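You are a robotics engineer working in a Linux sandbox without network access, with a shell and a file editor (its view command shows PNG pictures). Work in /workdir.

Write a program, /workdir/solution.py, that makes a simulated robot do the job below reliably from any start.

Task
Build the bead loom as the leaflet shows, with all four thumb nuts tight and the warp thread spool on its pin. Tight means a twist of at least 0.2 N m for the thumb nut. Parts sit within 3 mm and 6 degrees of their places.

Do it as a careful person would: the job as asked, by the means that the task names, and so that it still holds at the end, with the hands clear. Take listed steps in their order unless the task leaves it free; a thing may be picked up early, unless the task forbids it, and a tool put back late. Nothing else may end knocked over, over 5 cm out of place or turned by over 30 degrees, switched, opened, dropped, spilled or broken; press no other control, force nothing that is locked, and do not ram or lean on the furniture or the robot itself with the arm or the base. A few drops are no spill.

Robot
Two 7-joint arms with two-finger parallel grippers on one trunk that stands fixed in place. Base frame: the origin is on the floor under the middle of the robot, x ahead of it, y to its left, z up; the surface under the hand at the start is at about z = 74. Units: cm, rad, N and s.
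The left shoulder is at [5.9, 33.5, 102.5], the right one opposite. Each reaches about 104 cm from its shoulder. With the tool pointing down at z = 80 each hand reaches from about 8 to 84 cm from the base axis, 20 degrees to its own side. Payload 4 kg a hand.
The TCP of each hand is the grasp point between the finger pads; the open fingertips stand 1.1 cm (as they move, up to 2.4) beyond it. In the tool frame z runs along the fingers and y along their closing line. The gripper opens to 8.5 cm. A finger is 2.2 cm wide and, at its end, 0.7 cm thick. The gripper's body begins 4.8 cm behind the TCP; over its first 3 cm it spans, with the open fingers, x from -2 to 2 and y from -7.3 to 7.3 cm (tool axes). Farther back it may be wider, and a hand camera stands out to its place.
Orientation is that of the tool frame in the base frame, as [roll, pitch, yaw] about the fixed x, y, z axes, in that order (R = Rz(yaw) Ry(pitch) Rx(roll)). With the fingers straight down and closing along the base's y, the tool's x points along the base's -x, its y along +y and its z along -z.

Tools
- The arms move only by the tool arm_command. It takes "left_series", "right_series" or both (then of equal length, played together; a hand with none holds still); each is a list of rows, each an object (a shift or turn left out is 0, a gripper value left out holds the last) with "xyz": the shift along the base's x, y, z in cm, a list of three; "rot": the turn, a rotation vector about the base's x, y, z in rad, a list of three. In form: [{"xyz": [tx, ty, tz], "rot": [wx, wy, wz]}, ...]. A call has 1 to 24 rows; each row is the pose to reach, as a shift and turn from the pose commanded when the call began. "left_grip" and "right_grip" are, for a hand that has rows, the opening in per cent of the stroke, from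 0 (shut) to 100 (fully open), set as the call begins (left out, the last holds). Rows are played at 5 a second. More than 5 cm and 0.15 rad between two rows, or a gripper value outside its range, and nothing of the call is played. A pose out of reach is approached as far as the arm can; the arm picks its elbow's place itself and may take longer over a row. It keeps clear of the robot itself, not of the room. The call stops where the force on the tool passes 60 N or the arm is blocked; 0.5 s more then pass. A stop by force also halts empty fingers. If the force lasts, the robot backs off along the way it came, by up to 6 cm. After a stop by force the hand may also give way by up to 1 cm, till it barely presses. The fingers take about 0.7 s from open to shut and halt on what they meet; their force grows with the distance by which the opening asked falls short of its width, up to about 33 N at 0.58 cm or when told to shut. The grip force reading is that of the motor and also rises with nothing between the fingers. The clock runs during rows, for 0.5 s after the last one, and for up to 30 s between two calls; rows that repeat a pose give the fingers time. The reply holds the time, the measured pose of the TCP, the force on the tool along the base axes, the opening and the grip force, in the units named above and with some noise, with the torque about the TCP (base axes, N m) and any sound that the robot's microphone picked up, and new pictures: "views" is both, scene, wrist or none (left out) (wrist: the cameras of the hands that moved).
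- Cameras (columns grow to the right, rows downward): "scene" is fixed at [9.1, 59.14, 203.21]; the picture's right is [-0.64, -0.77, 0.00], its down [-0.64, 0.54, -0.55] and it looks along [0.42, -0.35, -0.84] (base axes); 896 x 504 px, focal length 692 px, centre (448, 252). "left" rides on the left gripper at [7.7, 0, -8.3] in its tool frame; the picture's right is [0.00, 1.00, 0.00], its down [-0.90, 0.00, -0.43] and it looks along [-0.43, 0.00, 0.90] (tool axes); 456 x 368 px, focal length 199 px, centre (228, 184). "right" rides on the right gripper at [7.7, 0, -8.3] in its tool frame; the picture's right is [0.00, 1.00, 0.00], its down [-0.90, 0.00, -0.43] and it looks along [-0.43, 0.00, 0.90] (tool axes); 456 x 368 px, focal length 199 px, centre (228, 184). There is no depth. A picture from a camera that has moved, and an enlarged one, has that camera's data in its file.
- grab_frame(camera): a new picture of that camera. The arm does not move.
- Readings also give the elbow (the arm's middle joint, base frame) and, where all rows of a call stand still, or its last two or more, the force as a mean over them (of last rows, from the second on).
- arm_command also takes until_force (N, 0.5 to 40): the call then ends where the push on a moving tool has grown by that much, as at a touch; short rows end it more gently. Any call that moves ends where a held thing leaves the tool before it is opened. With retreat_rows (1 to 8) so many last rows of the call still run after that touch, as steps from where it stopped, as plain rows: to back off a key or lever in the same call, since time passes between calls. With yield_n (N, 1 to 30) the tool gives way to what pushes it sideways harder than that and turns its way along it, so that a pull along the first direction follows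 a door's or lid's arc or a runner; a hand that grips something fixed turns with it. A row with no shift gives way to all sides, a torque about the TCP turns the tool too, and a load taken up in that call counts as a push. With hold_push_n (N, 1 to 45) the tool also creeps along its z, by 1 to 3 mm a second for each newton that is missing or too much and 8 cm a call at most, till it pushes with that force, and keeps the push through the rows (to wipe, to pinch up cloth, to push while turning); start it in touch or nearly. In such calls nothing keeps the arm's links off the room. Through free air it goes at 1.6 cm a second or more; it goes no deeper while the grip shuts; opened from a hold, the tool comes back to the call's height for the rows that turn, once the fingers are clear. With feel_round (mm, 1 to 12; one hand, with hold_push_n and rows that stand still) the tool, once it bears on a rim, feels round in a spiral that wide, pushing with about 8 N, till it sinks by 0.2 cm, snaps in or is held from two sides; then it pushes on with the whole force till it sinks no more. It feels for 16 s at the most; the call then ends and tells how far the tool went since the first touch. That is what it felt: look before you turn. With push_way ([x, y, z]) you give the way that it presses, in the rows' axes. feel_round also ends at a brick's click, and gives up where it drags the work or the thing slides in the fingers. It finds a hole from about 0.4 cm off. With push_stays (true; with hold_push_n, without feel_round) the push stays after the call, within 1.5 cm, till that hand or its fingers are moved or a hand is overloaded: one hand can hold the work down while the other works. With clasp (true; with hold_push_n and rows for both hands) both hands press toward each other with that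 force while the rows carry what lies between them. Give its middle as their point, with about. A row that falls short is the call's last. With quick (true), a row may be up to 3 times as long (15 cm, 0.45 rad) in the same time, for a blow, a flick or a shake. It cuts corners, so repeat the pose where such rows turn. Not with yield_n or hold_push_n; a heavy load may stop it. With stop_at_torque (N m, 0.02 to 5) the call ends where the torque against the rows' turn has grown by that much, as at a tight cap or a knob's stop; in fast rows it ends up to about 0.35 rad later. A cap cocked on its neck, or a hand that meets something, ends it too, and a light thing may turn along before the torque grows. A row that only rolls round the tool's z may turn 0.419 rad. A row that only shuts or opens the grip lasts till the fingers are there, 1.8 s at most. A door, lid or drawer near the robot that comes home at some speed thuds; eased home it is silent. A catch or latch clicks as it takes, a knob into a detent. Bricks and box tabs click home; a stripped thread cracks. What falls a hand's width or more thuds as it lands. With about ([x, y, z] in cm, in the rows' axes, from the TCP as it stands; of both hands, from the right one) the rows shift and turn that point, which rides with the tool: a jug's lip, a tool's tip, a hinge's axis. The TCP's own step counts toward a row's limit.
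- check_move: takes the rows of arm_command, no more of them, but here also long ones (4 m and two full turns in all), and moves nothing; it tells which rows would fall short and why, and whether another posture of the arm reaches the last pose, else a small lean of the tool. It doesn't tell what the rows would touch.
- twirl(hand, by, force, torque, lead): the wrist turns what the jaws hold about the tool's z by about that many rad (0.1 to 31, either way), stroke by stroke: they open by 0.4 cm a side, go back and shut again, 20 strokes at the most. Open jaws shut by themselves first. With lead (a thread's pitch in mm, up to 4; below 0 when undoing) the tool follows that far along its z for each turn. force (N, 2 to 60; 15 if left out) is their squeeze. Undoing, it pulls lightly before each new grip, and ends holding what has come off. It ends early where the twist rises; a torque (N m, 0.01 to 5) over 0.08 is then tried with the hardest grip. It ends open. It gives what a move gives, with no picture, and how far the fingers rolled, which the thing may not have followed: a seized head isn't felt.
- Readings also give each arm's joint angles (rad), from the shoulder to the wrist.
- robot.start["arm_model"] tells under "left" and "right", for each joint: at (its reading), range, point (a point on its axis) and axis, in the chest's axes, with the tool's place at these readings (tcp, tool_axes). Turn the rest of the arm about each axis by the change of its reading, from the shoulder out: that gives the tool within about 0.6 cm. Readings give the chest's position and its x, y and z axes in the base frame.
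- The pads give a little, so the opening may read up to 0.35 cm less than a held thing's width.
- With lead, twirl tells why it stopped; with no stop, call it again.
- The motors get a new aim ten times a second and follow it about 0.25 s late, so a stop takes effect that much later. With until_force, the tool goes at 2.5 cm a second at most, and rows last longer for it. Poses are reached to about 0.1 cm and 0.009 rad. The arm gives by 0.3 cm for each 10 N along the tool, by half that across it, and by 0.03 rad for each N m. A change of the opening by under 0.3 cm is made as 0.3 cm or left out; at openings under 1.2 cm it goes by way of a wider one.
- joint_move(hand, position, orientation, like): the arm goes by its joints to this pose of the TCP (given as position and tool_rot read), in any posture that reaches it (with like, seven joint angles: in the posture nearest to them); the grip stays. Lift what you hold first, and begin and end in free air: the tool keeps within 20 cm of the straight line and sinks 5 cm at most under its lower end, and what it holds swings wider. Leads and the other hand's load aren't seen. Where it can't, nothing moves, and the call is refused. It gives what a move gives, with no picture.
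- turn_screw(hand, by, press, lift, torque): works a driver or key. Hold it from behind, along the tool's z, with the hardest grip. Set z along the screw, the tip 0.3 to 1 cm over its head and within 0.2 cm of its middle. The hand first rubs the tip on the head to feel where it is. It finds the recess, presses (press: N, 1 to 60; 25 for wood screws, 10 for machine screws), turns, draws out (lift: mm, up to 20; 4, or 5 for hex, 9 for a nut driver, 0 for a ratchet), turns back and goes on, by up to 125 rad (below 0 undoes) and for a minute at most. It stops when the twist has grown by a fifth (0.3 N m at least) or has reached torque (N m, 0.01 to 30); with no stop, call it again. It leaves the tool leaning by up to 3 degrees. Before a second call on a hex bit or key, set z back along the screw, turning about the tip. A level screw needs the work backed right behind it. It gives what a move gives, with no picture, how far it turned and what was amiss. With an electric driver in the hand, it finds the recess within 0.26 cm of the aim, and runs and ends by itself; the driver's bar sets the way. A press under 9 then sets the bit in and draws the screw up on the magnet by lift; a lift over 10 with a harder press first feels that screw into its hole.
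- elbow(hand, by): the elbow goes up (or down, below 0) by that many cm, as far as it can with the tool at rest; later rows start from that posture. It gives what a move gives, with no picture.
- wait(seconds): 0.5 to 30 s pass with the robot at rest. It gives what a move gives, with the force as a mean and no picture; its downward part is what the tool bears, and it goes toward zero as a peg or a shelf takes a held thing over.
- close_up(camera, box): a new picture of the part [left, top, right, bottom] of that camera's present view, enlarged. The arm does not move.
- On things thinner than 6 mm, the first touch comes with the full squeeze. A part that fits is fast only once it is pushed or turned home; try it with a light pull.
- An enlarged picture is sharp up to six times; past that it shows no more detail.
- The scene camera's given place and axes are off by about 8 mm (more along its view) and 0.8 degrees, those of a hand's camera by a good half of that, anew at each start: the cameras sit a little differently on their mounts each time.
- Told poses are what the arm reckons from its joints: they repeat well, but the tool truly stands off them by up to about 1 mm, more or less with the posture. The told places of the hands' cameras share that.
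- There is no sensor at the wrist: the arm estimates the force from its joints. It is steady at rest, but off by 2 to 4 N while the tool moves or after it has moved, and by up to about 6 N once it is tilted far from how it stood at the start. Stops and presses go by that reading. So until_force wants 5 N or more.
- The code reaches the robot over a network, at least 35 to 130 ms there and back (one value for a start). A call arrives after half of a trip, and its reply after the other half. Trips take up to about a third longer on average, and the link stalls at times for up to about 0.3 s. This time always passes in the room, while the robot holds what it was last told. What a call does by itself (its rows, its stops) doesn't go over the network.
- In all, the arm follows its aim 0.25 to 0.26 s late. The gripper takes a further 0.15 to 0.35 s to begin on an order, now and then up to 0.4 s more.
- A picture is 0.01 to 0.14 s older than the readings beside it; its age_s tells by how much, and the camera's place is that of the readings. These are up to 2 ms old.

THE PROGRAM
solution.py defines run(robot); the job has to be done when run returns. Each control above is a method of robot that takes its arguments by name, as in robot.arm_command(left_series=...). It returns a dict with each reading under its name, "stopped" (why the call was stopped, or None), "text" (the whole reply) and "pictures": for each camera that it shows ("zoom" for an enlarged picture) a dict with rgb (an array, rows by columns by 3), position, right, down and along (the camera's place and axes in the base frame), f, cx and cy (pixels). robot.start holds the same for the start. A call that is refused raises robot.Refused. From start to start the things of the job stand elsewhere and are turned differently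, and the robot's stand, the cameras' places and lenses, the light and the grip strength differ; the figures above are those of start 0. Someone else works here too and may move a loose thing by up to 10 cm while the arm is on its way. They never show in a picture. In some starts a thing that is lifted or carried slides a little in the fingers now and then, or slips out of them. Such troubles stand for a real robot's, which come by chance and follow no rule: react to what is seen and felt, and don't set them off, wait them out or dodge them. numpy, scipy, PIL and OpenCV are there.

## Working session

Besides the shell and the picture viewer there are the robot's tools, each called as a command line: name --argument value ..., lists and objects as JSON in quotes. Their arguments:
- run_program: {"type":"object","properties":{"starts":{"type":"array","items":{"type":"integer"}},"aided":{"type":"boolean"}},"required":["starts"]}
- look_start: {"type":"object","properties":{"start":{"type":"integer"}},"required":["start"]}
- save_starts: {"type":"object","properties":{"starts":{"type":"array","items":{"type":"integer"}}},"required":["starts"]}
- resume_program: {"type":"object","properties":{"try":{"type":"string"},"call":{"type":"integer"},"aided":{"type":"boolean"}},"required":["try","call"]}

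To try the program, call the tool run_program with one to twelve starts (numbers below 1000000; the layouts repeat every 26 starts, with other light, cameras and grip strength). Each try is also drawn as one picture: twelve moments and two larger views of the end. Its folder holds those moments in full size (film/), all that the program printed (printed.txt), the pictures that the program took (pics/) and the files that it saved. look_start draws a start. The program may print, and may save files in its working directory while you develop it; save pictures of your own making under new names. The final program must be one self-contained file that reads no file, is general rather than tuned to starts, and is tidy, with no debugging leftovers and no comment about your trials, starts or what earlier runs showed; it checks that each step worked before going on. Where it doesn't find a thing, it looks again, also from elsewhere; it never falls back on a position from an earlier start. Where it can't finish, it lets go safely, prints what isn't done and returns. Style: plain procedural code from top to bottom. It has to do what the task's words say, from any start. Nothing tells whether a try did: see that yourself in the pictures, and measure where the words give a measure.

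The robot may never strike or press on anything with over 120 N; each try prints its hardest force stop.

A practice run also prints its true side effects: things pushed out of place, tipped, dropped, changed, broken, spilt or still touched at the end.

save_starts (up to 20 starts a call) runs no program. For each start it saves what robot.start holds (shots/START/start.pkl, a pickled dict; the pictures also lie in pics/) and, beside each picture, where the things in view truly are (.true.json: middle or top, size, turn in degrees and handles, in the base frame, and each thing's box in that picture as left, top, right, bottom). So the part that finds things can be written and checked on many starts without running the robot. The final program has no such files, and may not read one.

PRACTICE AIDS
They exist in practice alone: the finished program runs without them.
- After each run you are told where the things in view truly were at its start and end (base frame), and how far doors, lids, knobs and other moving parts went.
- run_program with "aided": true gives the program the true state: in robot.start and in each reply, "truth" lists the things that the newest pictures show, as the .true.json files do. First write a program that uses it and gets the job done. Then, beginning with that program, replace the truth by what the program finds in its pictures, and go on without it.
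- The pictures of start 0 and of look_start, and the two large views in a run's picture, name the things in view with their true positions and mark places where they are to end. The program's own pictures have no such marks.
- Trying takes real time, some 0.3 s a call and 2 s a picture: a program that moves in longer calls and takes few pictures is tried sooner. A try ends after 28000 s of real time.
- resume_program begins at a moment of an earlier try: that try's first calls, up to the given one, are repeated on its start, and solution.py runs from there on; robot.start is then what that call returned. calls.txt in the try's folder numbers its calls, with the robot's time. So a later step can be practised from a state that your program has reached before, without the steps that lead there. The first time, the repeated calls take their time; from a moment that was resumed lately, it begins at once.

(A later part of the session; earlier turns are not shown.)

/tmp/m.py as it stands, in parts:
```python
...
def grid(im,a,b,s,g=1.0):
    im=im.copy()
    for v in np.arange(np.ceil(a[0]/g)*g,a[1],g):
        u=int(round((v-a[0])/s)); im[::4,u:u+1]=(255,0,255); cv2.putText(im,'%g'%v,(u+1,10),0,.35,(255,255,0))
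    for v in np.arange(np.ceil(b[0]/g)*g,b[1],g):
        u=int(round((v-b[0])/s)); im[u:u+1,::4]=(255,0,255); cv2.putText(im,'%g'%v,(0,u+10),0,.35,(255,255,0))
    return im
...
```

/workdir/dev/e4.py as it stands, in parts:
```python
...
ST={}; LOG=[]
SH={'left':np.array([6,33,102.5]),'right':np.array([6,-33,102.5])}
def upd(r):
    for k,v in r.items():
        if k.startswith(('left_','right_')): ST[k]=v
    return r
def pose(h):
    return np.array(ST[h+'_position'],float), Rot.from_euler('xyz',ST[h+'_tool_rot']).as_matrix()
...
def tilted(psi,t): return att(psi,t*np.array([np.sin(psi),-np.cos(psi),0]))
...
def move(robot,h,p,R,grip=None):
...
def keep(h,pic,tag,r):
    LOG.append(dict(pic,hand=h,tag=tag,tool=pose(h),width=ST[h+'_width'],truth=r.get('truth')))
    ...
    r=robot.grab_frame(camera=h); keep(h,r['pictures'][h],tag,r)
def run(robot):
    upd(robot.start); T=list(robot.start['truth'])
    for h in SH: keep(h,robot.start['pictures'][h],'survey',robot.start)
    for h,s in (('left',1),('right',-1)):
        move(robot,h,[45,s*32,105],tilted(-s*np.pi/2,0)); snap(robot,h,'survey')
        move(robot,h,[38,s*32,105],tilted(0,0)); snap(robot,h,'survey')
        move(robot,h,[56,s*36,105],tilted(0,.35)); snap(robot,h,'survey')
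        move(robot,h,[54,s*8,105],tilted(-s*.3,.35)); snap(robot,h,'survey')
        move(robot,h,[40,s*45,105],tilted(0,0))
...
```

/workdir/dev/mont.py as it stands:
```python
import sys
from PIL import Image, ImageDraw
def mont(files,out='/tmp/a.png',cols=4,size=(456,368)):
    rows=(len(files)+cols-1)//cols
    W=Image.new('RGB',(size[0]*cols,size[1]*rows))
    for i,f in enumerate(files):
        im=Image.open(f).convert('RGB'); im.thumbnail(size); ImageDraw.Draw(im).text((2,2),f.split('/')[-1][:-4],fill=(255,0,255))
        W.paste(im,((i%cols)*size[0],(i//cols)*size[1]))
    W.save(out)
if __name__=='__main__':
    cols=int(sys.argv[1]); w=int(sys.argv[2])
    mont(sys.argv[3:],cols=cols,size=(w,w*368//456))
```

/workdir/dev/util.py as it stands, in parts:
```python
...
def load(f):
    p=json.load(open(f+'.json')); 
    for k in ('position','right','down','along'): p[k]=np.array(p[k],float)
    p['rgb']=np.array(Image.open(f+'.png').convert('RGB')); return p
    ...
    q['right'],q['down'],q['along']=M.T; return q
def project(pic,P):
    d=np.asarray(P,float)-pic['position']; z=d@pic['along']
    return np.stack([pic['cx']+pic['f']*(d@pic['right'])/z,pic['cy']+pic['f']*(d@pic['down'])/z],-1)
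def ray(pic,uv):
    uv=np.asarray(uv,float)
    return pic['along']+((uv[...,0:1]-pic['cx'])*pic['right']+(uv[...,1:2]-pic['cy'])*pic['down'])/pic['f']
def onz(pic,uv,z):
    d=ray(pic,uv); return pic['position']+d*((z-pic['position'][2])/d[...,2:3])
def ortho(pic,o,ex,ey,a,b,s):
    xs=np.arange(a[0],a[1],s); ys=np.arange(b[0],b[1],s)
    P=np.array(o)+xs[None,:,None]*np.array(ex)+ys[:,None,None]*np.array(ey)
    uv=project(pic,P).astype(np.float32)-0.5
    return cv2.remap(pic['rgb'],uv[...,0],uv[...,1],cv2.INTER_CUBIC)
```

```bash
cd /workdir; python3 -c "
import pickle,numpy as np
for s in range(26):
    d=pickle.load(open(f'shots/{s}/start.pkl','rb'))
    print(s,np.round(d['left_joint angles'],1).tolist(),np.round(d['right_joint angles'],1).tolist(),np.round(d['left_tool_rot'],1).tolist(),np.round(d['right_tool_rot'],1).tolist())
from scipy.spatial.transform import Rotation as Rot
for s in (9,22,4):
  L,T=pickle.load(open(f'runs/007_start{s}/log.pkl','rb'))
  for h in ('left','right'):
    a=np.array([p['tool'][1].T@(p['position']-p['tool'][0]) for p in L if p['hand']==h]); b=np.array([np.r_[p['tool'][1].T@p['along'],p['tool'][1].T@p['right']] for p in L if p['hand']==h])
    print(s,h,a.mean(0).round(3),a.std(0).round(3),b.mean(0).round(4),b.std(0).max().round(4))
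"; python3 dev/mont.py 4 448 runs/007_start22/film/0[0-3]*.png
```

```text
0 [-0.2, 0.4, -0.6, 1.4, 0.2, 1.4, 2.7] [-0.3, 0.6, -1.0, 1.5, 0.5, 1.3, 2.5] [-3.1, 0.0, -3.1] [-3.1, 0.0, 3.1]
1 [0.6, 0.5, 0.9, 1.5, -0.4, 1.3, -2.8] [0.2, 0.4, -0.6, 1.4, 0.2, 1.4, 2.4] [-3.1, 0.0, 3.1] [3.1, 0.0, -3.1]
2 [-0.2, 0.5, -0.6, 1.5, 0.3, 1.3, 2.6] [-0.4, 0.6, -1.1, 1.4, 0.5, 1.5, 2.5] [-3.1, 0.0, 3.1] [3.1, 0.0, 3.1]
3 [0.1, 0.4, -0.5, 1.5, 0.2, 1.4, 2.5] [-0.4, 0.6, -1.1, 1.5, 0.5, 1.4, 2.4] [-3.1, 0.0, -3.1] [-3.1, 0.0, -3.1]
4 [-0.5, 0.7, -1.2, 1.5, 0.6, 1.4, 2.3] [-0.2, 0.5, -0.8, 1.3, 0.4, 1.5, 2.5] [-3.1, 0.0, -3.1] [3.1, -0.0, 3.1]
5 [-0.5, 0.6, -1.2, 1.4, 0.6, 1.5, 2.4] [-0.4, 0.3, -1.0, 1.6, 0.3, 1.4, 2.5] [-3.1, 0.0, -3.1] [3.1, 0.0, 3.1]
6 [2.2, -0.4, 1.6, 1.6, 0.4, 1.5, 2.4] [-0.2, 0.6, -0.8, 1.4, 0.4, 1.3, 2.5] [3.1, 0.0, -3.1] [-3.1, 0.0, 3.1]
7 [0.1, 0.4, -0.5, 1.5, 0.2, 1.3, 2.4] [-0.2, 0.5, -0.9, 1.4, 0.4, 1.3, 2.5] [-3.1, 0.0, 3.1] [-3.1, 0.0, 3.1]
8 [0.1, 0.6, -0.5, 1.3, 0.3, 1.4, 2.5] [-0.5, 0.5, -1.1, 1.5, 0.5, 1.4, 2.5] [-3.1, 0.0, -3.1] [-3.1, 0.0, 3.1]
9 [-0.1, 0.3, -0.7, 1.5, 0.2, 1.4, 2.5] [-0.2, 0.3, -0.8, 1.5, 0.2, 1.5, 2.5] [3.1, -0.0, -3.1] [-3.1, 0.0, 3.1]
10 [-0.1, 0.3, -0.5, 1.4, 0.1, 1.4, 2.8] [-0.1, 0.6, -0.7, 1.4, 0.4, 1.3, 2.5] [3.1, 0.0, 3.1] [3.1, 0.0, -3.1]
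11 [-0.0, 0.6, -0.7, 1.3, 0.4, 1.4, 2.4] [-0.6, 0.6, -1.3, 1.5, 0.6, 1.5, 2.4] [-3.1, 0.0, 3.1] [3.1, 0.0, 3.1]
12 [-0.1, 0.5, -0.7, 1.3, 0.3, 1.4, 2.6] [-0.4, 0.6, -1.1, 1.4, 0.5, 1.4, 2.4] [-3.1, -0.0, 3.1] [3.1, 0.0, 3.1]
13 [-0.1, 0.4, -0.4, 1.5, 0.2, 1.3, 2.8] [-0.2, 0.5, -0.9, 1.4, 0.4, 1.4, 2.5] [3.1, 0.0, -3.1] [3.1, 0.0, -3.1]
14 [-0.8, 0.5, -1.3, 1.5, 0.4, 1.5, 2.6] [0.5, 0.4, -0.1, 1.3, 0.0, 1.5, 2.5] [-3.1, 0.0, -3.1] [3.1, 0.0, -3.1]
15 [-0.0, 0.6, -0.7, 1.3, 0.4, 1.4, 2.5] [0.7, 0.5, 1.1, 1.6, -0.4, 1.3, -2.7] [-3.1, 0.0, 3.1] [-3.1, 0.0, -3.1]
16 [0.1, 0.3, -0.5, 1.4, 0.2, 1.5, 2.5] [-0.7, 0.7, -1.4, 1.6, 0.7, 1.5, 2.4] [3.1, 0.0, -3.1] [3.1, 0.0, 3.1]
17 [-0.2, 0.4, -0.6, 1.5, 0.2, 1.4, 2.7] [-0.1, 0.4, -0.8, 1.5, 0.2, 1.4, 2.5] [-3.1, 0.0, -3.1] [3.1, 0.0, 3.1]
18 [0.0, 0.3, -0.5, 1.5, 0.1, 1.4, 2.6] [-0.1, 0.5, -0.7, 1.4, 0.3, 1.4, 2.5] [-3.1, 0.0, -3.1] [3.1, 0.0, -3.1]
19 [-0.0, 0.2, -0.5, 1.5, 0.1, 1.5, 2.7] [-0.2, 0.5, -0.9, 1.4, 0.4, 1.4, 2.5] [-3.1, 0.0, -3.1] [3.1, 0.0, -3.1]
20 [-0.1, 0.3, -0.7, 1.5, 0.2, 1.5, 2.6] [-0.1, 0.6, -0.7, 1.4, 0.4, 1.3, 2.5] [-3.1, 0.0, 3.1] [3.1, 0.0, -3.1]
21 [0.1, 0.3, -0.5, 1.5, 0.1, 1.4, 2.6] [-0.4, 0.5, -1.0, 1.4, 0.4, 1.5, 2.5] [-3.1, 0.0, 3.1] [3.1, 0.0, -3.1]
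22 [2.4, -0.9, 1.4, 1.7, 0.9, 1.6, 2.2] [0.3, 0.4, -0.4, 1.4, 0.1, 1.4, 2.5] [-3.1, 0.0, -3.1] [-3.1, 0.0, -3.1]
23 [-0.6, 0.6, -1.2, 1.6, 0.5, 1.3, 2.5] [-0.2, 0.6, -0.8, 1.4, 0.4, 1.3, 2.5] [3.1, 0.0, 3.1] [3.1, 0.0, -3.1]
24 [-0.1, 0.3, -0.4, 1.5, 0.1, 1.4, 2.8] [-0.3, 0.6, -1.0, 1.5, 0.5, 1.3, 2.5] [-3.1, 0.0, -3.1] [3.1, 0.0, 3.1]
25 [0.8, 0.3, -0.0, 1.4, 0.0, 1.4, 2.3] [0.5, 0.5, 0.9, 1.6, -0.4, 1.3, -2.7] [3.1, 0.0, 3.1] [3.1, 0.0, -3.1]
9 left [ 7.702 -0.018 -8.272] [0.029 0.023 0.02 ] [-4.305e-01  1.000e-04  9.026e-01 -7.000e-04  1.000e+00 -5.000e-04] 0.001
9 right [ 7.661e+00  8.000e-03 -8.294e+00] [0.027 0.041 0.022] [-4.308e-01  2.000e-04  9.025e-01  2.000e-04  1.000e+00 -1.000e-04] 0.001
22 left [ 7.655 -0.031 -8.289] [0.024 0.038 0.024] [-4.298e-01 -8.000e-04  9.029e-01  4.000e-04  1.000e+00  1.000e-03] 0.0014
22 right [ 7.699  0.033 -8.294] [0.041 0.043 0.038] [-4.295e-01 -3.000e-04  9.030e-01 -2.000e-04  1.000e+00  2.000e-04] 0.0021
4 left [ 7.704e+00  7.000e-03 -8.280e+00] [0.029 0.042 0.024] [-4.308e-01  0.000e+00  9.024e-01  1.000e-04  1.000e+00  0.000e+00] 0.0015
4 right [ 7.671 -0.023 -8.282] [0.024 0.035 0.029] [-4.312e-01 -9.000e-04  9.023e-01 -6.000e-04  1.000e+00  7.000e-04] 0.0012
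```

View /tmp/a.png

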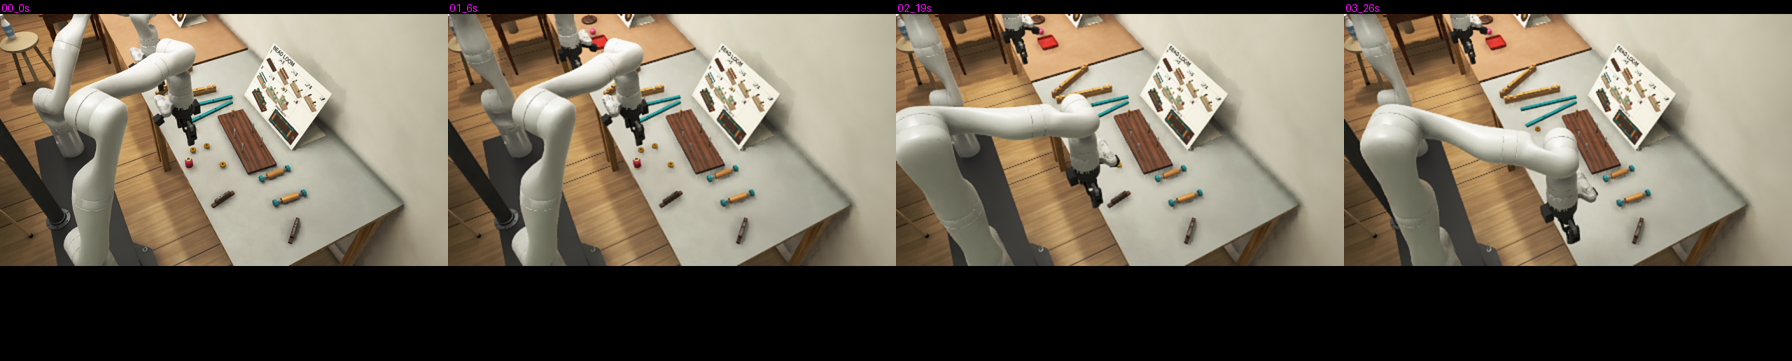

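```bash
cd /workdir; python3 - <<'E'
s=open('dev/e4.py').read()
lib=s[:s.index('def run(robot)')]
open('dev/lib1.py','w').write(lib)
open('dev/e5.py','w').write('''
def project(pic,P):
    d=np.asarray(P,float)-pic['position']; z=d@pic['along']
    return np.stack([pic['cx']+pic['f']*(d@pic['right'])/z,pic['cy']+pic['f']*(d@pic['down'])/z],-1)
def run(robot):
    upd(robot.start)
    for h,s in (('left',1),('right',-1)):
        try:
            r=upd(robot.joint_move(hand=h,position=[50,s*36,105],orientation=[np.pi,0,0],like=[-.2,.4,-.2,1.4,.1,1.35,0]))
            print(h,r['time'],r[h+'_position'],r[h+'_tool_rot'],r[h+'_joint angles'],r['stopped'])
        except robot.Refused as e: print('refused',e)
    h='left'
    move(robot,h,[58,8,88],tilted(-1.57,0))
    def show(tag,r): print(tag,r[h+'_position'],r[h+'_tool_rot'],r[h+'_ft_force'],r[h+'_wrist_torque'])
    for k in range(3): show('wait',robot.wait(seconds=1))
    for d in ([.05,0,0],[.05,0,0],[0,.05,0],[0,.05,0],[0,0,-.5],[0,0,-.5],[0,0,-.5],[0,0,-.5],[0,0,2],[0,0,0]):
        show(d,upd(robot.arm_command(left_series=[{'xyz':d}])))
    for x in (70,71,72,72.5,73,73.5):
        move(robot,h,[x,8,88],tilted(-.4,0)); p,R=pose(h); print(x,round(np.linalg.norm(np.array([x,8,119])-SH[h]),2),p,ST[h+'_joint angles'],ST[h+'_ft_force'])
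    move(robot,h,[50,20,100],tilted(-.4,0))
    for psi,g in ((0,100),(-1.57,100),(1.57,40),(.7,0)):
        move(robot,h,[50,20,100],tilted(psi,0),grip=g); robot.wait(seconds=.5)
        u,v=project(robot.start['pictures']['scene'],[50,20,110])
        r=robot.close_up(camera='scene',box=[u-120,v-70,u+120,v+70]); keep(h,r['pictures']['zoom'],'hand',r)
    pickle.dump(LOG,open('log.pkl','wb'))
''')
E
cat dev/lib1.py dev/e5.py > solution.py
```

```text
(no output)
```

run_program --starts '[22,6,1]'

```text
start 22: the program ran to its end; ended at 60 s after 36 calls; force stops 0; side effects: none; picture: runs/008_start22/film.png
truly, at the start (base frame, cm): loom base middle [76.3, 2.9, 77.9], turned 84.0 degrees; loom side middle [65.5, 42.4, 76.0], turned -8.0 degrees; loom top rail middle [68.7, 26.4, 74.6], turned 9.0 degrees; warp roller middle [77.6, -19.5, 75.3], turned -92.0 degrees; spring bridge middle [53.2, -20.5, 75.7], turned 101.0 degrees; loom side middle [63.3, 56.1, 76.0], turned -150.0 degrees; loom top rail middle [70.6, 33.9, 74.6], turned -8.0 degrees; warp roller middle [76.4, -32.1, 75.3], turned 85.0 degrees; spring bridge middle [70.2, -44.2, 75.7], turned 130.0 degrees; warp thread spool middle [48.0, 0.8, 76.6], turned -56.0 degrees; thumb nut middle [60.7, -5.5, 74.8], turned -125.0 degrees; thumb nut middle [59.1, 7.2, 74.8], turned 44.0 degrees; thumb nut middle [58.2, 19.4, 74.8], turned 49.0 degrees; thumb nut middle [52.8, 7.8, 74.8], turned 50.0 degrees
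truly, at the end (base frame, cm): loom base middle [76.3, 2.9, 77.9], turned 84.0 degrees; loom side middle [65.5, 42.4, 76.0], turned -8.0 degrees; loom top rail middle [68.7, 26.4, 74.6], turned 9.0 degrees; warp roller middle [77.6, -19.5, 75.3], turned -92.0 degrees; spring bridge middle [53.2, -20.5, 75.7], turned 101.0 degrees; loom side middle [63.3, 56.1, 76.0], turned -150.0 degrees; loom top rail middle [70.6, 33.9, 74.6], turned -8.0 degrees; warp roller middle [76.4, -32.1, 75.3], turned 85.0 degrees; spring bridge middle [70.2, -44.2, 75.7], turned 130.0 degrees; warp thread spool middle [48.0, 0.8, 76.6], turned -56.0 degrees; thumb nut middle [60.7, -5.5, 74.8], turned -125.0 degrees; thumb nut middle [59.1, 7.2, 74.8], turned 44.0 degrees; thumb nut middle [58.2, 19.4, 74.8], turned 49.0 degrees; thumb nut middle [52.8, 7.8, 74.8], turned 50.0 degrees
left 7.4 [50.0, 36.03, 105.01] [3.141, 0.004, -0.003] [-0.239, 0.339, -0.241, 1.443, 0.082, 1.372, 0.0] None
right 15.3 [49.99, -35.98, 105.0] [-3.142, 0.001, -0.002] [-0.236, 0.337, -0.236, 1.447, 0.079, 1.368, -0.003] None
wait [57.97, 8.0, 87.98] [-3.14, -0.005, -1.564] [0.7, -0.5, -2.4] [0.01, 0.12, 0.0]
wait [57.97, 8.0, 87.98] [-3.14, -0.005, -1.564] [0.7, -0.5, -2.4] [0.01, 0.1, 0.01]
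wait [57.97, 8.0, 87.98] [-3.14, -0.005, -1.564] [0.7, -0.4, -2.3] [0.01, 0.12, -0.01]
[0.05, 0, 0] [58.08, 7.98, 88.0] [-3.14, -0.005, -1.564] [0.5, -0.1, -2.7] [-0.09, 0.07, 0.08]
[0.05, 0, 0] [58.05, 8.0, 88.01] [-3.14, -0.005, -1.564] [0.8, -0.2, -2.3] [-0.09, 0.09, 0.17]
[0, 0.05, 0] [58.09, 8.07, 88.02] [-3.14, -0.005, -1.564] [0.6, -0.1, -2.2] [-0.02, 0.07, 0.05]
[0, 0.05, 0] [58.1, 8.09, 88.02] [-3.14, -0.005, -1.564] [0.5, -0.3, -2.1] [0.0, 0.05, 0.08]
[0, 0, -0.5] [58.13, 8.06, 87.47] [-3.14, -0.005, -1.564] [0.4, -0.3, -1.7] [-0.07, -0.02, 0.02]
[0, 0, -0.5] [58.08, 8.09, 87.0] [3.142, -0.004, -1.564] [-0.5, 0.0, -1.4] [0.01, -0.05, 0.05]
[0, 0, -0.5] [58.1, 8.09, 86.48] [-3.14, -0.005, -1.564] [0.1, 1.0, -1.2] [-0.16, 0.05, 0.07]
[0, 0, -0.5] [58.11, 8.06, 86.0] [-3.14, -0.005, -1.564] [0.4, 1.3, -1.7] [-0.25, 0.12, 0.08]
[0, 0, 2] [58.07, 8.14, 88.02] [-3.14, -0.005, -1.564] [0.7, -0.1, -1.9] [0.0, 0.02, -0.1]
[0, 0, 0] [58.06, 8.13, 87.98] [-3.14, -0.005, -1.564] [0.6, -0.2, -1.8] [0.01, 0.03, -0.12]
70 70.66 [69.99  7.89 87.98] [0.312, 1.117, -0.253, 0.541, 0.225, 1.503, -0.038] [0.0, 0.7, -2.1]
71 71.57 [71.07  8.08 88.05] [0.314, 1.148, -0.248, 0.466, 0.223, 1.536, -0.028] [0.4, -0.2, -1.6]
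72 72.48 [71.92  7.96 87.96] [0.326, 1.21, -0.243, 0.332, 0.225, 1.613, 0.0] [0.1, -0.4, -0.8]
72.5 72.93 [72.6   7.99 88.12] [0.337, 1.25, -0.234, 0.229, 0.229, 1.667, 0.009] [0.1, 0.7, -0.6]
73 73.39 [72.93  8.03 87.91] [0.34, 1.293, -0.236, 0.136, 0.223, 1.717, 0.024] [1.0, 0.8, -1.2]
73.5 73.85 [73.44  8.04 88.01] [0.351, 1.33, -0.218, 0.044, 0.22, 1.761, 0.038] [1.1, 0.1, -1.4]

start 6: the program ran to its end; ended at 58 s after 36 calls; force stops 0; side effects: none; picture: runs/008_start6/film.png
truly, at the start (base frame, cm): loom base middle [70.3, 7.7, 77.9], turned -89.0 degrees; loom side middle [75.5, 47.4, 76.0], turned 11.0 degrees; loom top rail middle [75.9, 31.3, 74.6], turned -173.0 degrees; warp roller middle [89.8, -7.8, 75.3], turned -174.0 degrees; spring bridge middle [82.0, -27.1, 75.7], turned 22.0 degrees; loom side middle [71.2, 57.5, 76.0], turned -15.0 degrees; loom top rail middle [68.1, 38.9, 74.6], turned 176.0 degrees; warp roller middle [71.5, -27.4, 75.3], turned 142.0 degrees; spring bridge middle [60.5, -27.3, 75.7], turned -136.0 degrees; warp thread spool middle [56.8, -17.7, 76.6], turned -168.0 degrees; thumb nut middle [82.7, 1.0, 74.8], turned 69.0 degrees; thumb nut middle [59.8, 23.0, 74.8], turned 154.0 degrees; thumb nut middle [75.5, -16.8, 74.8], turned -110.0 degrees; thumb nut middle [55.8, 7.3, 74.8], turned 131.0 degrees
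truly, at the end (base frame, cm): loom base middle [70.3, 7.7, 77.9], turned -89.0 degrees; loom side middle [75.5, 47.4, 76.0], turned 11.0 degrees; loom top rail middle [75.9, 31.3, 74.6], turned -173.0 degrees; warp roller middle [89.8, -7.8, 75.3], turned -174.0 degrees; spring bridge middle [82.0, -27.1, 75.7], turned 22.0 degrees; loom side middle [71.2, 57.5, 76.0], turned -15.0 degrees; loom top rail middle [68.1, 38.9, 74.6], turned 176.0 degrees; warp roller middle [71.5, -27.4, 75.3], turned 142.0 degrees; spring bridge middle [60.5, -27.3, 75.7], turned -136.0 degrees; warp thread spool middle [56.8, -17.7, 76.6], turned -168.0 degrees; thumb nut middle [82.7, 1.0, 74.8], turned 69.0 degrees; thumb nut middle [59.8, 23.0, 74.8], turned 154.0 degrees; thumb nut middle [75.5, -16.8, 74.8], turned -110.0 degrees; thumb nut middle [55.8, 7.3, 74.8], turned 131.0 degrees
left 7.8 [49.98, 36.03, 104.99] [-3.142, 0.002, 0.002] [-0.225, 0.335, -0.218, 1.449, 0.072, 1.368, 0.002] None
right 15.7 [50.02, -35.99, 105.0] [3.14, 0.003, 0.002] [-0.227, 0.339, -0.225, 1.443, 0.077, 1.374, 0.002] None
wait [57.98, 7.99, 88.02] [-3.14, -0.004, -1.569] [0.4, 0.2, 0.0] [-0.12, -0.04, 0.02]
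wait [57.98, 7.99, 88.01] [3.142, -0.004, -1.569] [0.4, 0.2, 0.0] [-0.12, -0.04, 0.03]
wait [57.98, 7.99, 88.01] [3.142, -0.004, -1.569] [0.4, 0.2, 0.0] [-0.12, -0.03, 0.02]
[0.05, 0, 0] [57.98, 7.99, 88.01] [3.142, -0.004, -1.569] [0.4, 0.1, 0.1] [-0.1, -0.02, 0.03]
[0.05, 0, 0] [58.09, 8.05, 88.02] [3.142, -0.004, -1.569] [0.1, -0.3, -0.6] [-0.05, -0.04, 0.09]
[0, 0.05, 0] [58.09, 8.05, 88.02] [3.142, -0.004, -1.569] [0.0, -0.3, -0.5] [-0.05, -0.05, 0.07]
[0, 0.05, 0] [58.09, 8.05, 88.03] [3.142, -0.004, -1.569] [0.0, -0.2, -0.6] [-0.06, -0.06, 0.07]
[0, 0, -0.5] [58.14, 8.05, 87.46] [3.142, -0.004, -1.569] [0.2, 0.9, 0.2] [-0.17, 0.0, 0.09]
[0, 0, -0.5] [58.1, 8.07, 86.96] [3.142, -0.004, -1.569] [1.0, -1.6, 0.9] [0.27, 0.0, 0.06]
[0, 0, -0.5] [58.09, 8.08, 86.52] [3.142, -0.004, -1.569] [0.5, -0.3, 0.7] [-0.01, 0.13, 0.18]
[0, 0, -0.5] [58.12, 8.08, 85.98] [3.142, -0.004, -1.569] [1.9, -0.5, 1.4] [0.02, 0.2, -0.04]
[0, 0, 2] [58.05, 8.13, 88.0] [-3.14, -0.004, -1.569] [-0.3, -0.9, -1.0] [0.28, -0.09, 0.06]
[0, 0, 0] [58.1, 8.1, 88.0] [3.142, -0.004, -1.569] [-0.2, -0.1, -0.1] [0.0, -0.01, -0.04]
70 70.66 [69.98  7.92 87.99] [0.307, 1.114, -0.264, 0.55, 0.23, 1.496, -0.045] [0.2, -1.3, 0.1]
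71 71.57 [71.08  8.08 87.96] [0.319, 1.161, -0.253, 0.443, 0.239, 1.553, -0.028] [0.3, -1.4, 0.7]
72 72.48 [71.9   8.   88.01] [0.323, 1.194, -0.253, 0.365, 0.236, 1.59, -0.012] [-0.7, -0.9, 2.3]
72.5 72.93 [72.55  8.   88.  ] [0.33, 1.237, -0.248, 0.265, 0.236, 1.642, 0.005] [-0.8, -2.0, 0.0]
73 73.39 [72.98  7.98 88.08] [0.344, 1.309, -0.243, 0.091, 0.232, 1.744, 0.033] [-0.6, -0.8, -0.1]
73.5 73.85 [73.34  8.04 87.95] [0.351, 1.333, -0.237, 0.037, 0.237, 1.766, 0.04] [0.6, -1.6, -1.1]

start 1: the program crashed; ended at 43 s after 26 calls; force stops 0; side effects: none; picture: runs/008_start1/film.png
truly, at the start (base frame, cm): loom base middle [62.8, 9.9, 77.9], turned -93.0 degrees; loom side middle [60.9, 44.8, 76.0], turned -2.0 degrees; loom top rail middle [68.3, 33.7, 74.6], turned 2.0 degrees; warp roller middle [76.0, -16.6, 75.3], turned 126.0 degrees; spring bridge middle [74.7, -37.5, 75.7], turned -67.0 degrees; loom side middle [65.0, 57.9, 76.0], turned 171.0 degrees; loom top rail middle [65.6, 38.5, 74.6], turned 1.0 degrees; warp roller middle [77.3, -1.7, 75.3], turned 156.0 degrees; spring bridge middle [60.7, -18.4, 75.7], turned -59.0 degrees; warp thread spool middle [49.4, -16.7, 76.6], turned -20.0 degrees; thumb nut middle [48.5, 24.8, 74.8], turned -58.0 degrees; thumb nut middle [76.4, 16.4, 74.8], turned -85.0 degrees; thumb nut middle [81.8, 12.0, 74.8], turned 160.0 degrees; thumb nut middle [49.3, 13.1, 74.8], turned -26.0 degrees
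truly, at the end (base frame, cm): loom base middle [62.8, 9.9, 77.9], turned -93.0 degrees; loom side middle [60.9, 44.8, 76.0], turned -2.0 degrees; loom top rail middle [68.3, 33.7, 74.6], turned 2.0 degrees; warp roller middle [76.0, -16.6, 75.3], turned 126.0 degrees; spring bridge middle [74.7, -37.5, 75.7], turned -67.0 degrees; loom side middle [65.0, 57.9, 76.0], turned 171.0 degrees; loom top rail middle [65.6, 38.5, 74.6], turned 1.0 degrees; warp roller middle [77.3, -1.7, 75.3], turned 156.0 degrees; spring bridge middle [60.7, -18.4, 75.7], turned -59.0 degrees; warp thread spool middle [49.4, -16.7, 76.6], turned -20.0 degrees; thumb nut middle [48.5, 24.8, 74.8], turned -58.0 degrees; thumb nut middle [49.3, 13.1, 74.8], turned -26.0 degrees
-0.22, 0.18, -0.07]
wait [58.0, 8.09, 88.02] [-3.137, -0.004, -1.569] [0.4, 1.4, -0.7] [-0.21, 0.18, -0.07]
wait [58.0, 8.09, 88.02] [-3.137, -0.004, -1.569] [0.4, 1.4, -0.6] [-0.22, 0.18, -0.06]
[0.05, 0, 0] [58.1, 8.03, 88.01] [-3.137, -0.004, -1.569] [-1.3, 0.8, -0.8] [-0.15, -0.07, -0.07]
[0.05, 0, 0] [58.09, 8.03, 88.0] [-3.137, -0.004, -1.569] [-1.3, 0.8, -0.7] [-0.15, -0.07, -0.08]
[0, 0.05, 0] [58.14, 8.14, 88.03] [-3.137, -0.004, -1.569] [-0.5, -0.1, -0.5] [-0.02, 0.03, -0.07]
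[0, 0.05, 0] [58.14, 8.14, 88.03] [-3.137, -0.004, -1.569] [-0.5, -0.1, -0.5] [-0.01, 0.03, -0.07]
[0, 0, -0.5] [58.05, 8.17, 87.44] [-3.138, -0.004, -1.569] [1.4, 0.1, 0.8] [-0.04, 0.25, 0.05]
[0, 0, -0.5] [58.09, 8.14, 86.92] [-3.138, -0.004, -1.569] [1.1, -0.1, 1.0] [-0.03, 0.23, 0.04]
[0, 0, -0.5] [58.14, 8.15, 86.52] [-3.137, -0.004, -1.569] [0.8, -0.4, 1.3] [0.07, 0.2, 0.07]
[0, 0, -0.5] [58.12, 8.16, 85.98] [-3.137, -0.004, -1.569] [2.0, -1.0, 2.2] [0.18, 0.32, 0.01]
[0, 0, 2] [58.11, 8.19, 87.99] [-3.137, -0.004, -1.569] [-2.9, -1.4, 0.2] [0.2, -0.39, 0.06]
[0, 0, 0] [58.12, 8.15, 87.99] [-3.137, -0.004, -1.569] [-2.2, -1.5, 0.0] [0.19, -0.32, 0.04]
70 70.66 [70.01  8.02 87.97] [0.309, 1.115, -0.255, 0.545, 0.223, 1.501, -0.042] [-1.0, -0.5, -0.4]
71 71.57 [70.95  7.92 87.96] [0.318, 1.143, -0.248, 0.483, 0.23, 1.524, -0.03] [0.0, -0.9, 0.0]
72 72.48 [72.03  8.07 88.09] [0.323, 1.211, -0.244, 0.321, 0.225, 1.62, 0.002] [-1.0, 0.2, -0.7]
72.5 72.93 [72.45  8.03 87.94] [0.333, 1.243, -0.237, 0.253, 0.23, 1.655, 0.009] [-1.1, 2.2, -0.6]
73 73.39 [73.02  7.92 88.06] [0.346, 1.307, -0.234, 0.096, 0.225, 1.74, 0.033] [-0.3, 2.7, -1.2]
73.5 73.85 [73.33  8.15 87.91] [0.351, 1.342, -0.229, 0.019, 0.229, 1.777, 0.045] [-0.8, 1.7, 1.1]
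move left [ 50.  20. 100.] err 0.25 0.002 reach 54.0 [0.068, 0.424, -0.326, 1.492, 0.141, 1.248, -0.01] None
Traceback (most recent call last):
  File "solution.py", line 63, in run
    r=robot.close_up(camera='scene',box=[u-120,v-70,u+120,v+70]); keep(h,r['pictures']['zoom'],'hand',r)
Refused: -3.455255397904409 is not a number from 0 to 504
```

```bash
cd /workdir; cat > /tmp/h.py <<'E'
import sys,pickle; sys.path.insert(0,'dev')
from util import *
import itertools
boxes=[((-1.1,1.1),(-5,5),(-3,1.1)),((-2,2),(-7.3,7.3),(-7.8,-4.8)),((-3.8,3.8),(-3.8,3.8),(-14,-7.8)),((5.5,10.5),(-2.2,2.2),(-12,-7.5)),((-10.5,-5.5),(-2.2,2.2),(-12,-7.5))]
ims=[]
for s in (22,6):
  for p in pickle.load(open(f'runs/008_start{s}/log.pkl','rb')):
    im=p['rgb'].copy(); t,R=p['tool']
    for b in boxes[3:]:
        C=np.array(list(itertools.product(*b))); uv=project(p,t+C@R.T).astype(int)
        for i in range(8):
            for j in (1,2,4):
                if i&j==0: cv2.line(im,tuple(uv[i]),tuple(uv[i|j]),(255,0,255),1)
    cv2.circle(im,tuple(project(p,t).astype(int)),3,(0,255,0),-1)
    ims.append(im[:,248:648])
Image.fromarray(np.vstack([np.hstack(ims[:4]),np.hstack(ims[4:])])).save('/tmp/a.png')
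E
python3 /tmp/h.py
```

```text
(no output)
```

View /tmp/a.png

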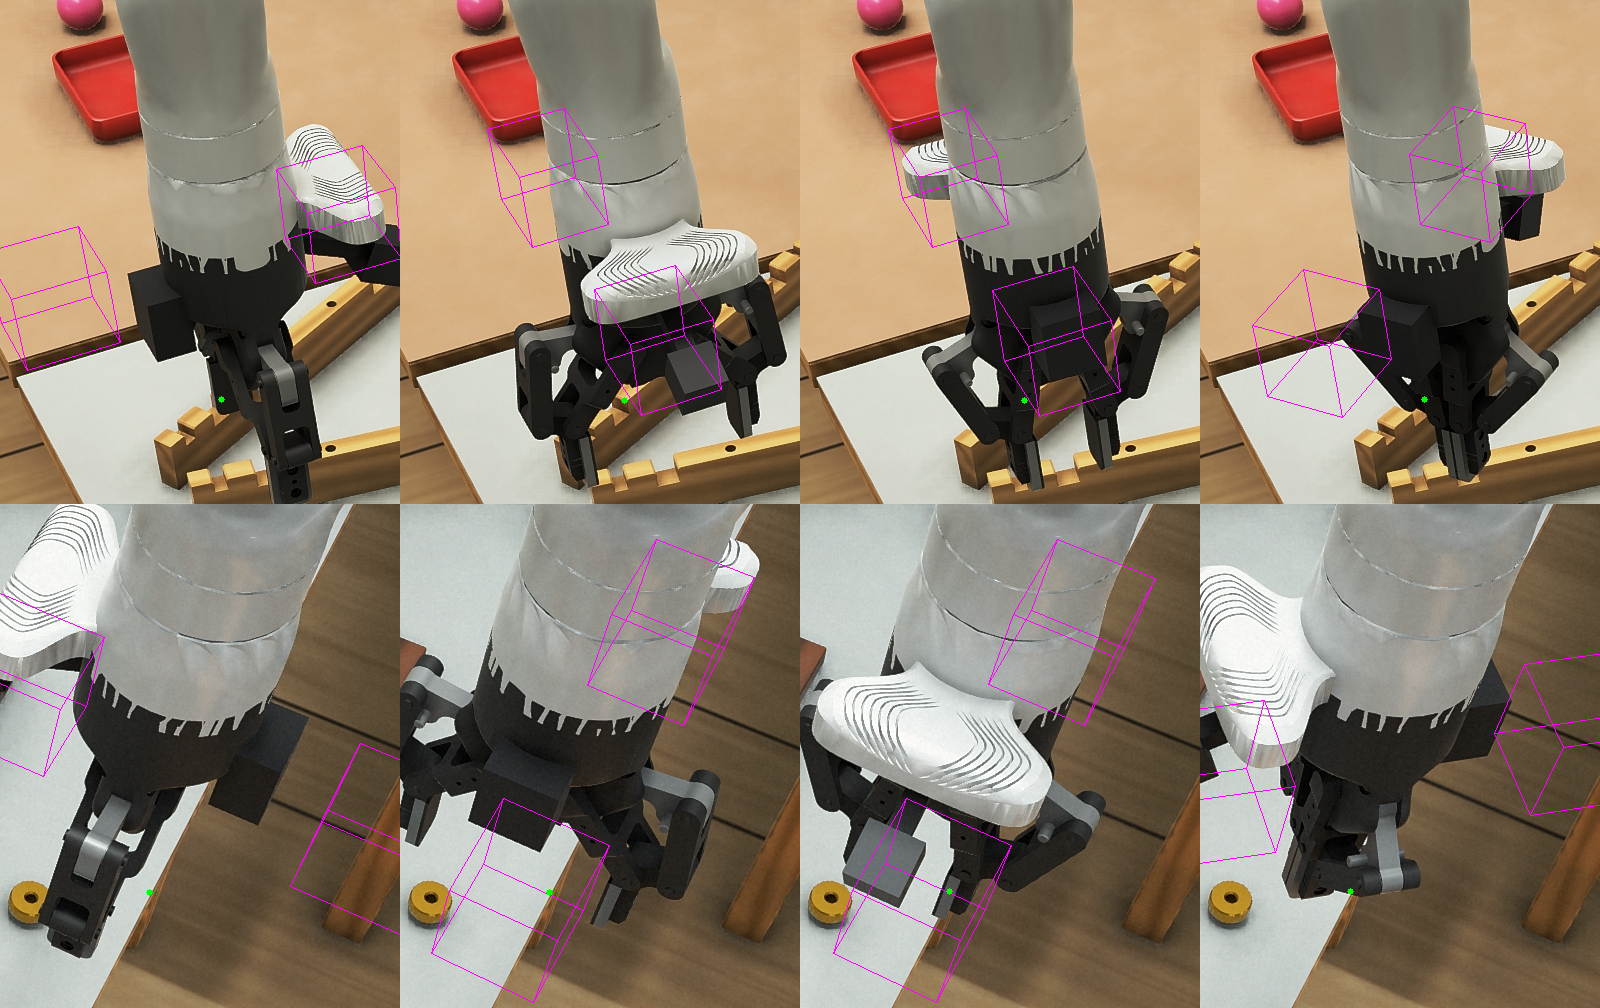

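```bash
cd /workdir; cat > /tmp/c.py <<'E'
import sys,pickle; sys.path.insert(0,'dev')
from util import *
for s in (9,22,4):
    L,T=pickle.load(open(f'runs/007_start{s}/log.pkl','rb'))
    for h in ('left','right'):
        out=[]
        for p in L:
            if p['hand']!=h: continue
            im=cv2.blur(p['rgb'].astype(np.float32),(3,3))[:210].reshape(-1,3)+4
            a=np.log(im[:,0]/im[:,1]); b=np.log(im[:,1]/im[:,2]); m=(np.hypot(a,b)<.22)&(im[:,1]>60)
            out.append((np.median(a[m]),np.median(b[m]),np.median(im[m,1]),m.mean()))
        o=np.array(out); print(s,h,'a',o[:,0].mean().round(3),o[:,0].std().round(3),'b',o[:,1].mean().round(3),o[:,1].std().round(3),'lum',o[:,2].astype(int).tolist())
# colour samples per kind, from start pictures
import json
S={}
for s in range(26):
    d=pickle.load(open(f'shots/{s}/start.pkl','rb'))
    for h in ('left','right'):
        im=cv2.blur(d['pictures'][h]['rgb'].astype(np.float32),(2,2))+4
        a=np.log(im[...,0]/im[...,1]); b=np.log(im[...,1]/im[...,2]); m=(np.hypot(a,b)<.25)&(im[...,1]>60); m[220:]=0
        a-=np.median(a[m]); b-=np.median(b[m]); l=np.log(im.max(2)/np.median(im[...,1][m]))
        for t in json.load(open(f'shots/{s}/pics/000_{h}.true.json'))['things']:
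            x0,y0,x1,y1=t['box']; w=np.stack([a,b,l],-1)[max(y0,0):min(y1,215),max(x0,0):x1].reshape(-1,3)
            if len(w): S.setdefault(t['name'],[]).append(w[np.random.randint(len(w),size=600)])
import matplotlib; matplotlib.use('Agg'); import matplotlib.pyplot as plt
f,ax=plt.subplots(2,4,figsize=(16,8))
for x,(k,v) in zip(ax.flat,S.items()):
    v=np.vstack(v); x.scatter(v[:,0],v[:,1],c=v[:,2],s=1,vmin=-2,vmax=.5,cmap='jet'); x.set_title(k); x.set_xlim(-1.3,1.8); x.set_ylim(-.9,2); x.grid()
plt.tight_layout(); plt.savefig('/tmp/a.png',dpi=90)
E
python3 /tmp/c.py
```

```text
9 left a -0.042 0.038 b -0.004 0.014 lum [188, 199, 207, 199, 171, 195, 184, 182, 184, 196, 186, 181, 181, 194, 194, 86, 167, 132, 183, 138]
9 right a -0.029 0.006 b 0.015 0.004 lum [193, 183, 207, 174, 199, 207, 205, 198, 208, 193, 169, 100, 192, 111, 177, 140, 185, 133, 215, 110, 219, 123]
22 left a 0.015 0.012 b 0.05 0.028 lum [242, 252, 258, 258, 245, 258, 252, 237, 248, 258, 258, 243, 258, 250, 248, 166, 248, 182, 258, 182]
22 right a 0.011 0.006 b 0.082 0.02 lum [224, 227, 225, 220, 220, 212, 216, 220, 206, 229, 204, 142, 257, 168, 221, 123, 218, 130, 240, 174, 208, 160]
4 left a -0.029 0.003 b 0.027 0.007 lum [206, 191, 215, 176, 171, 160, 169, 165, 170, 186, 175, 160, 185, 179, 152, 108, 170, 125]
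4 right a -0.066 0.003 b 0.044 0.006 lum [145, 143, 158, 155, 158, 165, 155, 166, 142, 162, 138, 92, 144, 124, 129, 83, 147, 100, 141, 94, 141, 132, 148, 95]Traceback (most recent call last):
  File "/tmp/c.py", line 23, in <module>
    x0,y0,x1,y1=t['box']; w=np.stack([a,b,l],-1)[max(y0,0):min(y1,215),max(x0,0):x1].reshape(-1,3)
                ~^^^^^^^
KeyError: 'box'
```

```bash
cd /workdir; sed -i "s/            x0,y0,x1,y1=t\['box'\]/            if 'box' not in t: continue\n            x0,y0,x1,y1=t['box']/" /tmp/c.py; python3 /tmp/c.py | tail -1
```

```text
4 right a -0.066 0.003 b 0.044 0.006 lum [145, 143, 158, 155, 158, 165, 155, 166, 142, 162, 138, 92, 144, 124, 129, 83, 147, 100, 141, 94, 141, 132, 148, 95]Traceback (most recent call last):
  File "/tmp/c.py", line 26, in <module>
    import matplotlib; matplotlib.use('Agg'); import matplotlib.pyplot as plt
    ^^^^^^^^^^^^^^^^^
ModuleNotFoundError: No module named 'matplotlib'
```

View /tmp/a.png

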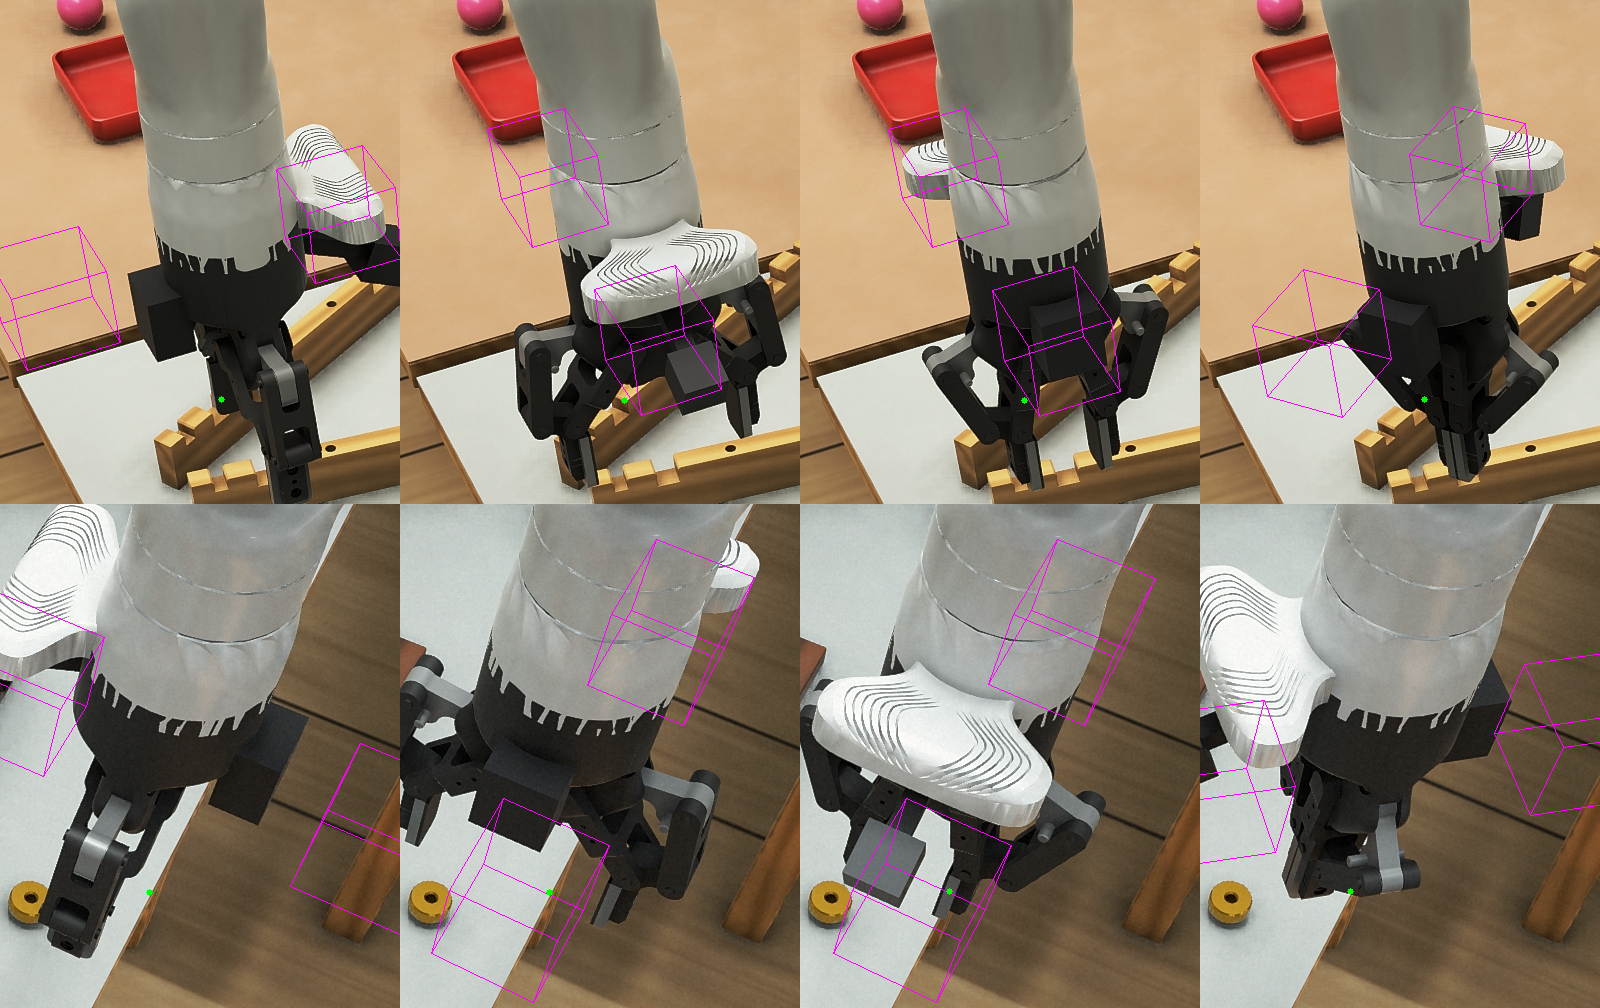

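```bash
cd /workdir; python3 - <<'E'
s=open('/tmp/c.py').read()
s=s[:s.index('for s in (9,22,4)')]+s[s.index('# colour'):s.index('import matplotlib')]+'''
W=np.full((760,1520,3),255,np.uint8); jet=cv2.applyColorMap(np.arange(256,dtype=np.uint8)[None],cv2.COLORMAP_JET)[0,:,::-1]
for i,(k,v) in enumerate(S.items()):
    v=np.vstack(v); im=np.full((380,380,3),255,np.uint8)
    for g in np.arange(-1,2.1,.5):
        im[:,int((g+1.3)*110)]=0 if g==0 else 200; im[min(379,int((2.2-g)*110))]=0 if g==0 else 200
    u=np.clip((v[:,0]+1.3)*110,0,379).astype(int); w=np.clip((2.2-v[:,1])*110,0,379).astype(int)
    im[w,u]=jet[np.clip((v[:,2]+2)/2.5*255,0,255).astype(int)]; cv2.putText(im,k,(5,15),0,.5,(0,0,0))
    W[i//4*380:i//4*380+380,i%4*380:i%4*380+380]=im
Image.fromarray(W).save('/tmp/a.png')
'''
exec(s)
E
```

```text
(no output)
```

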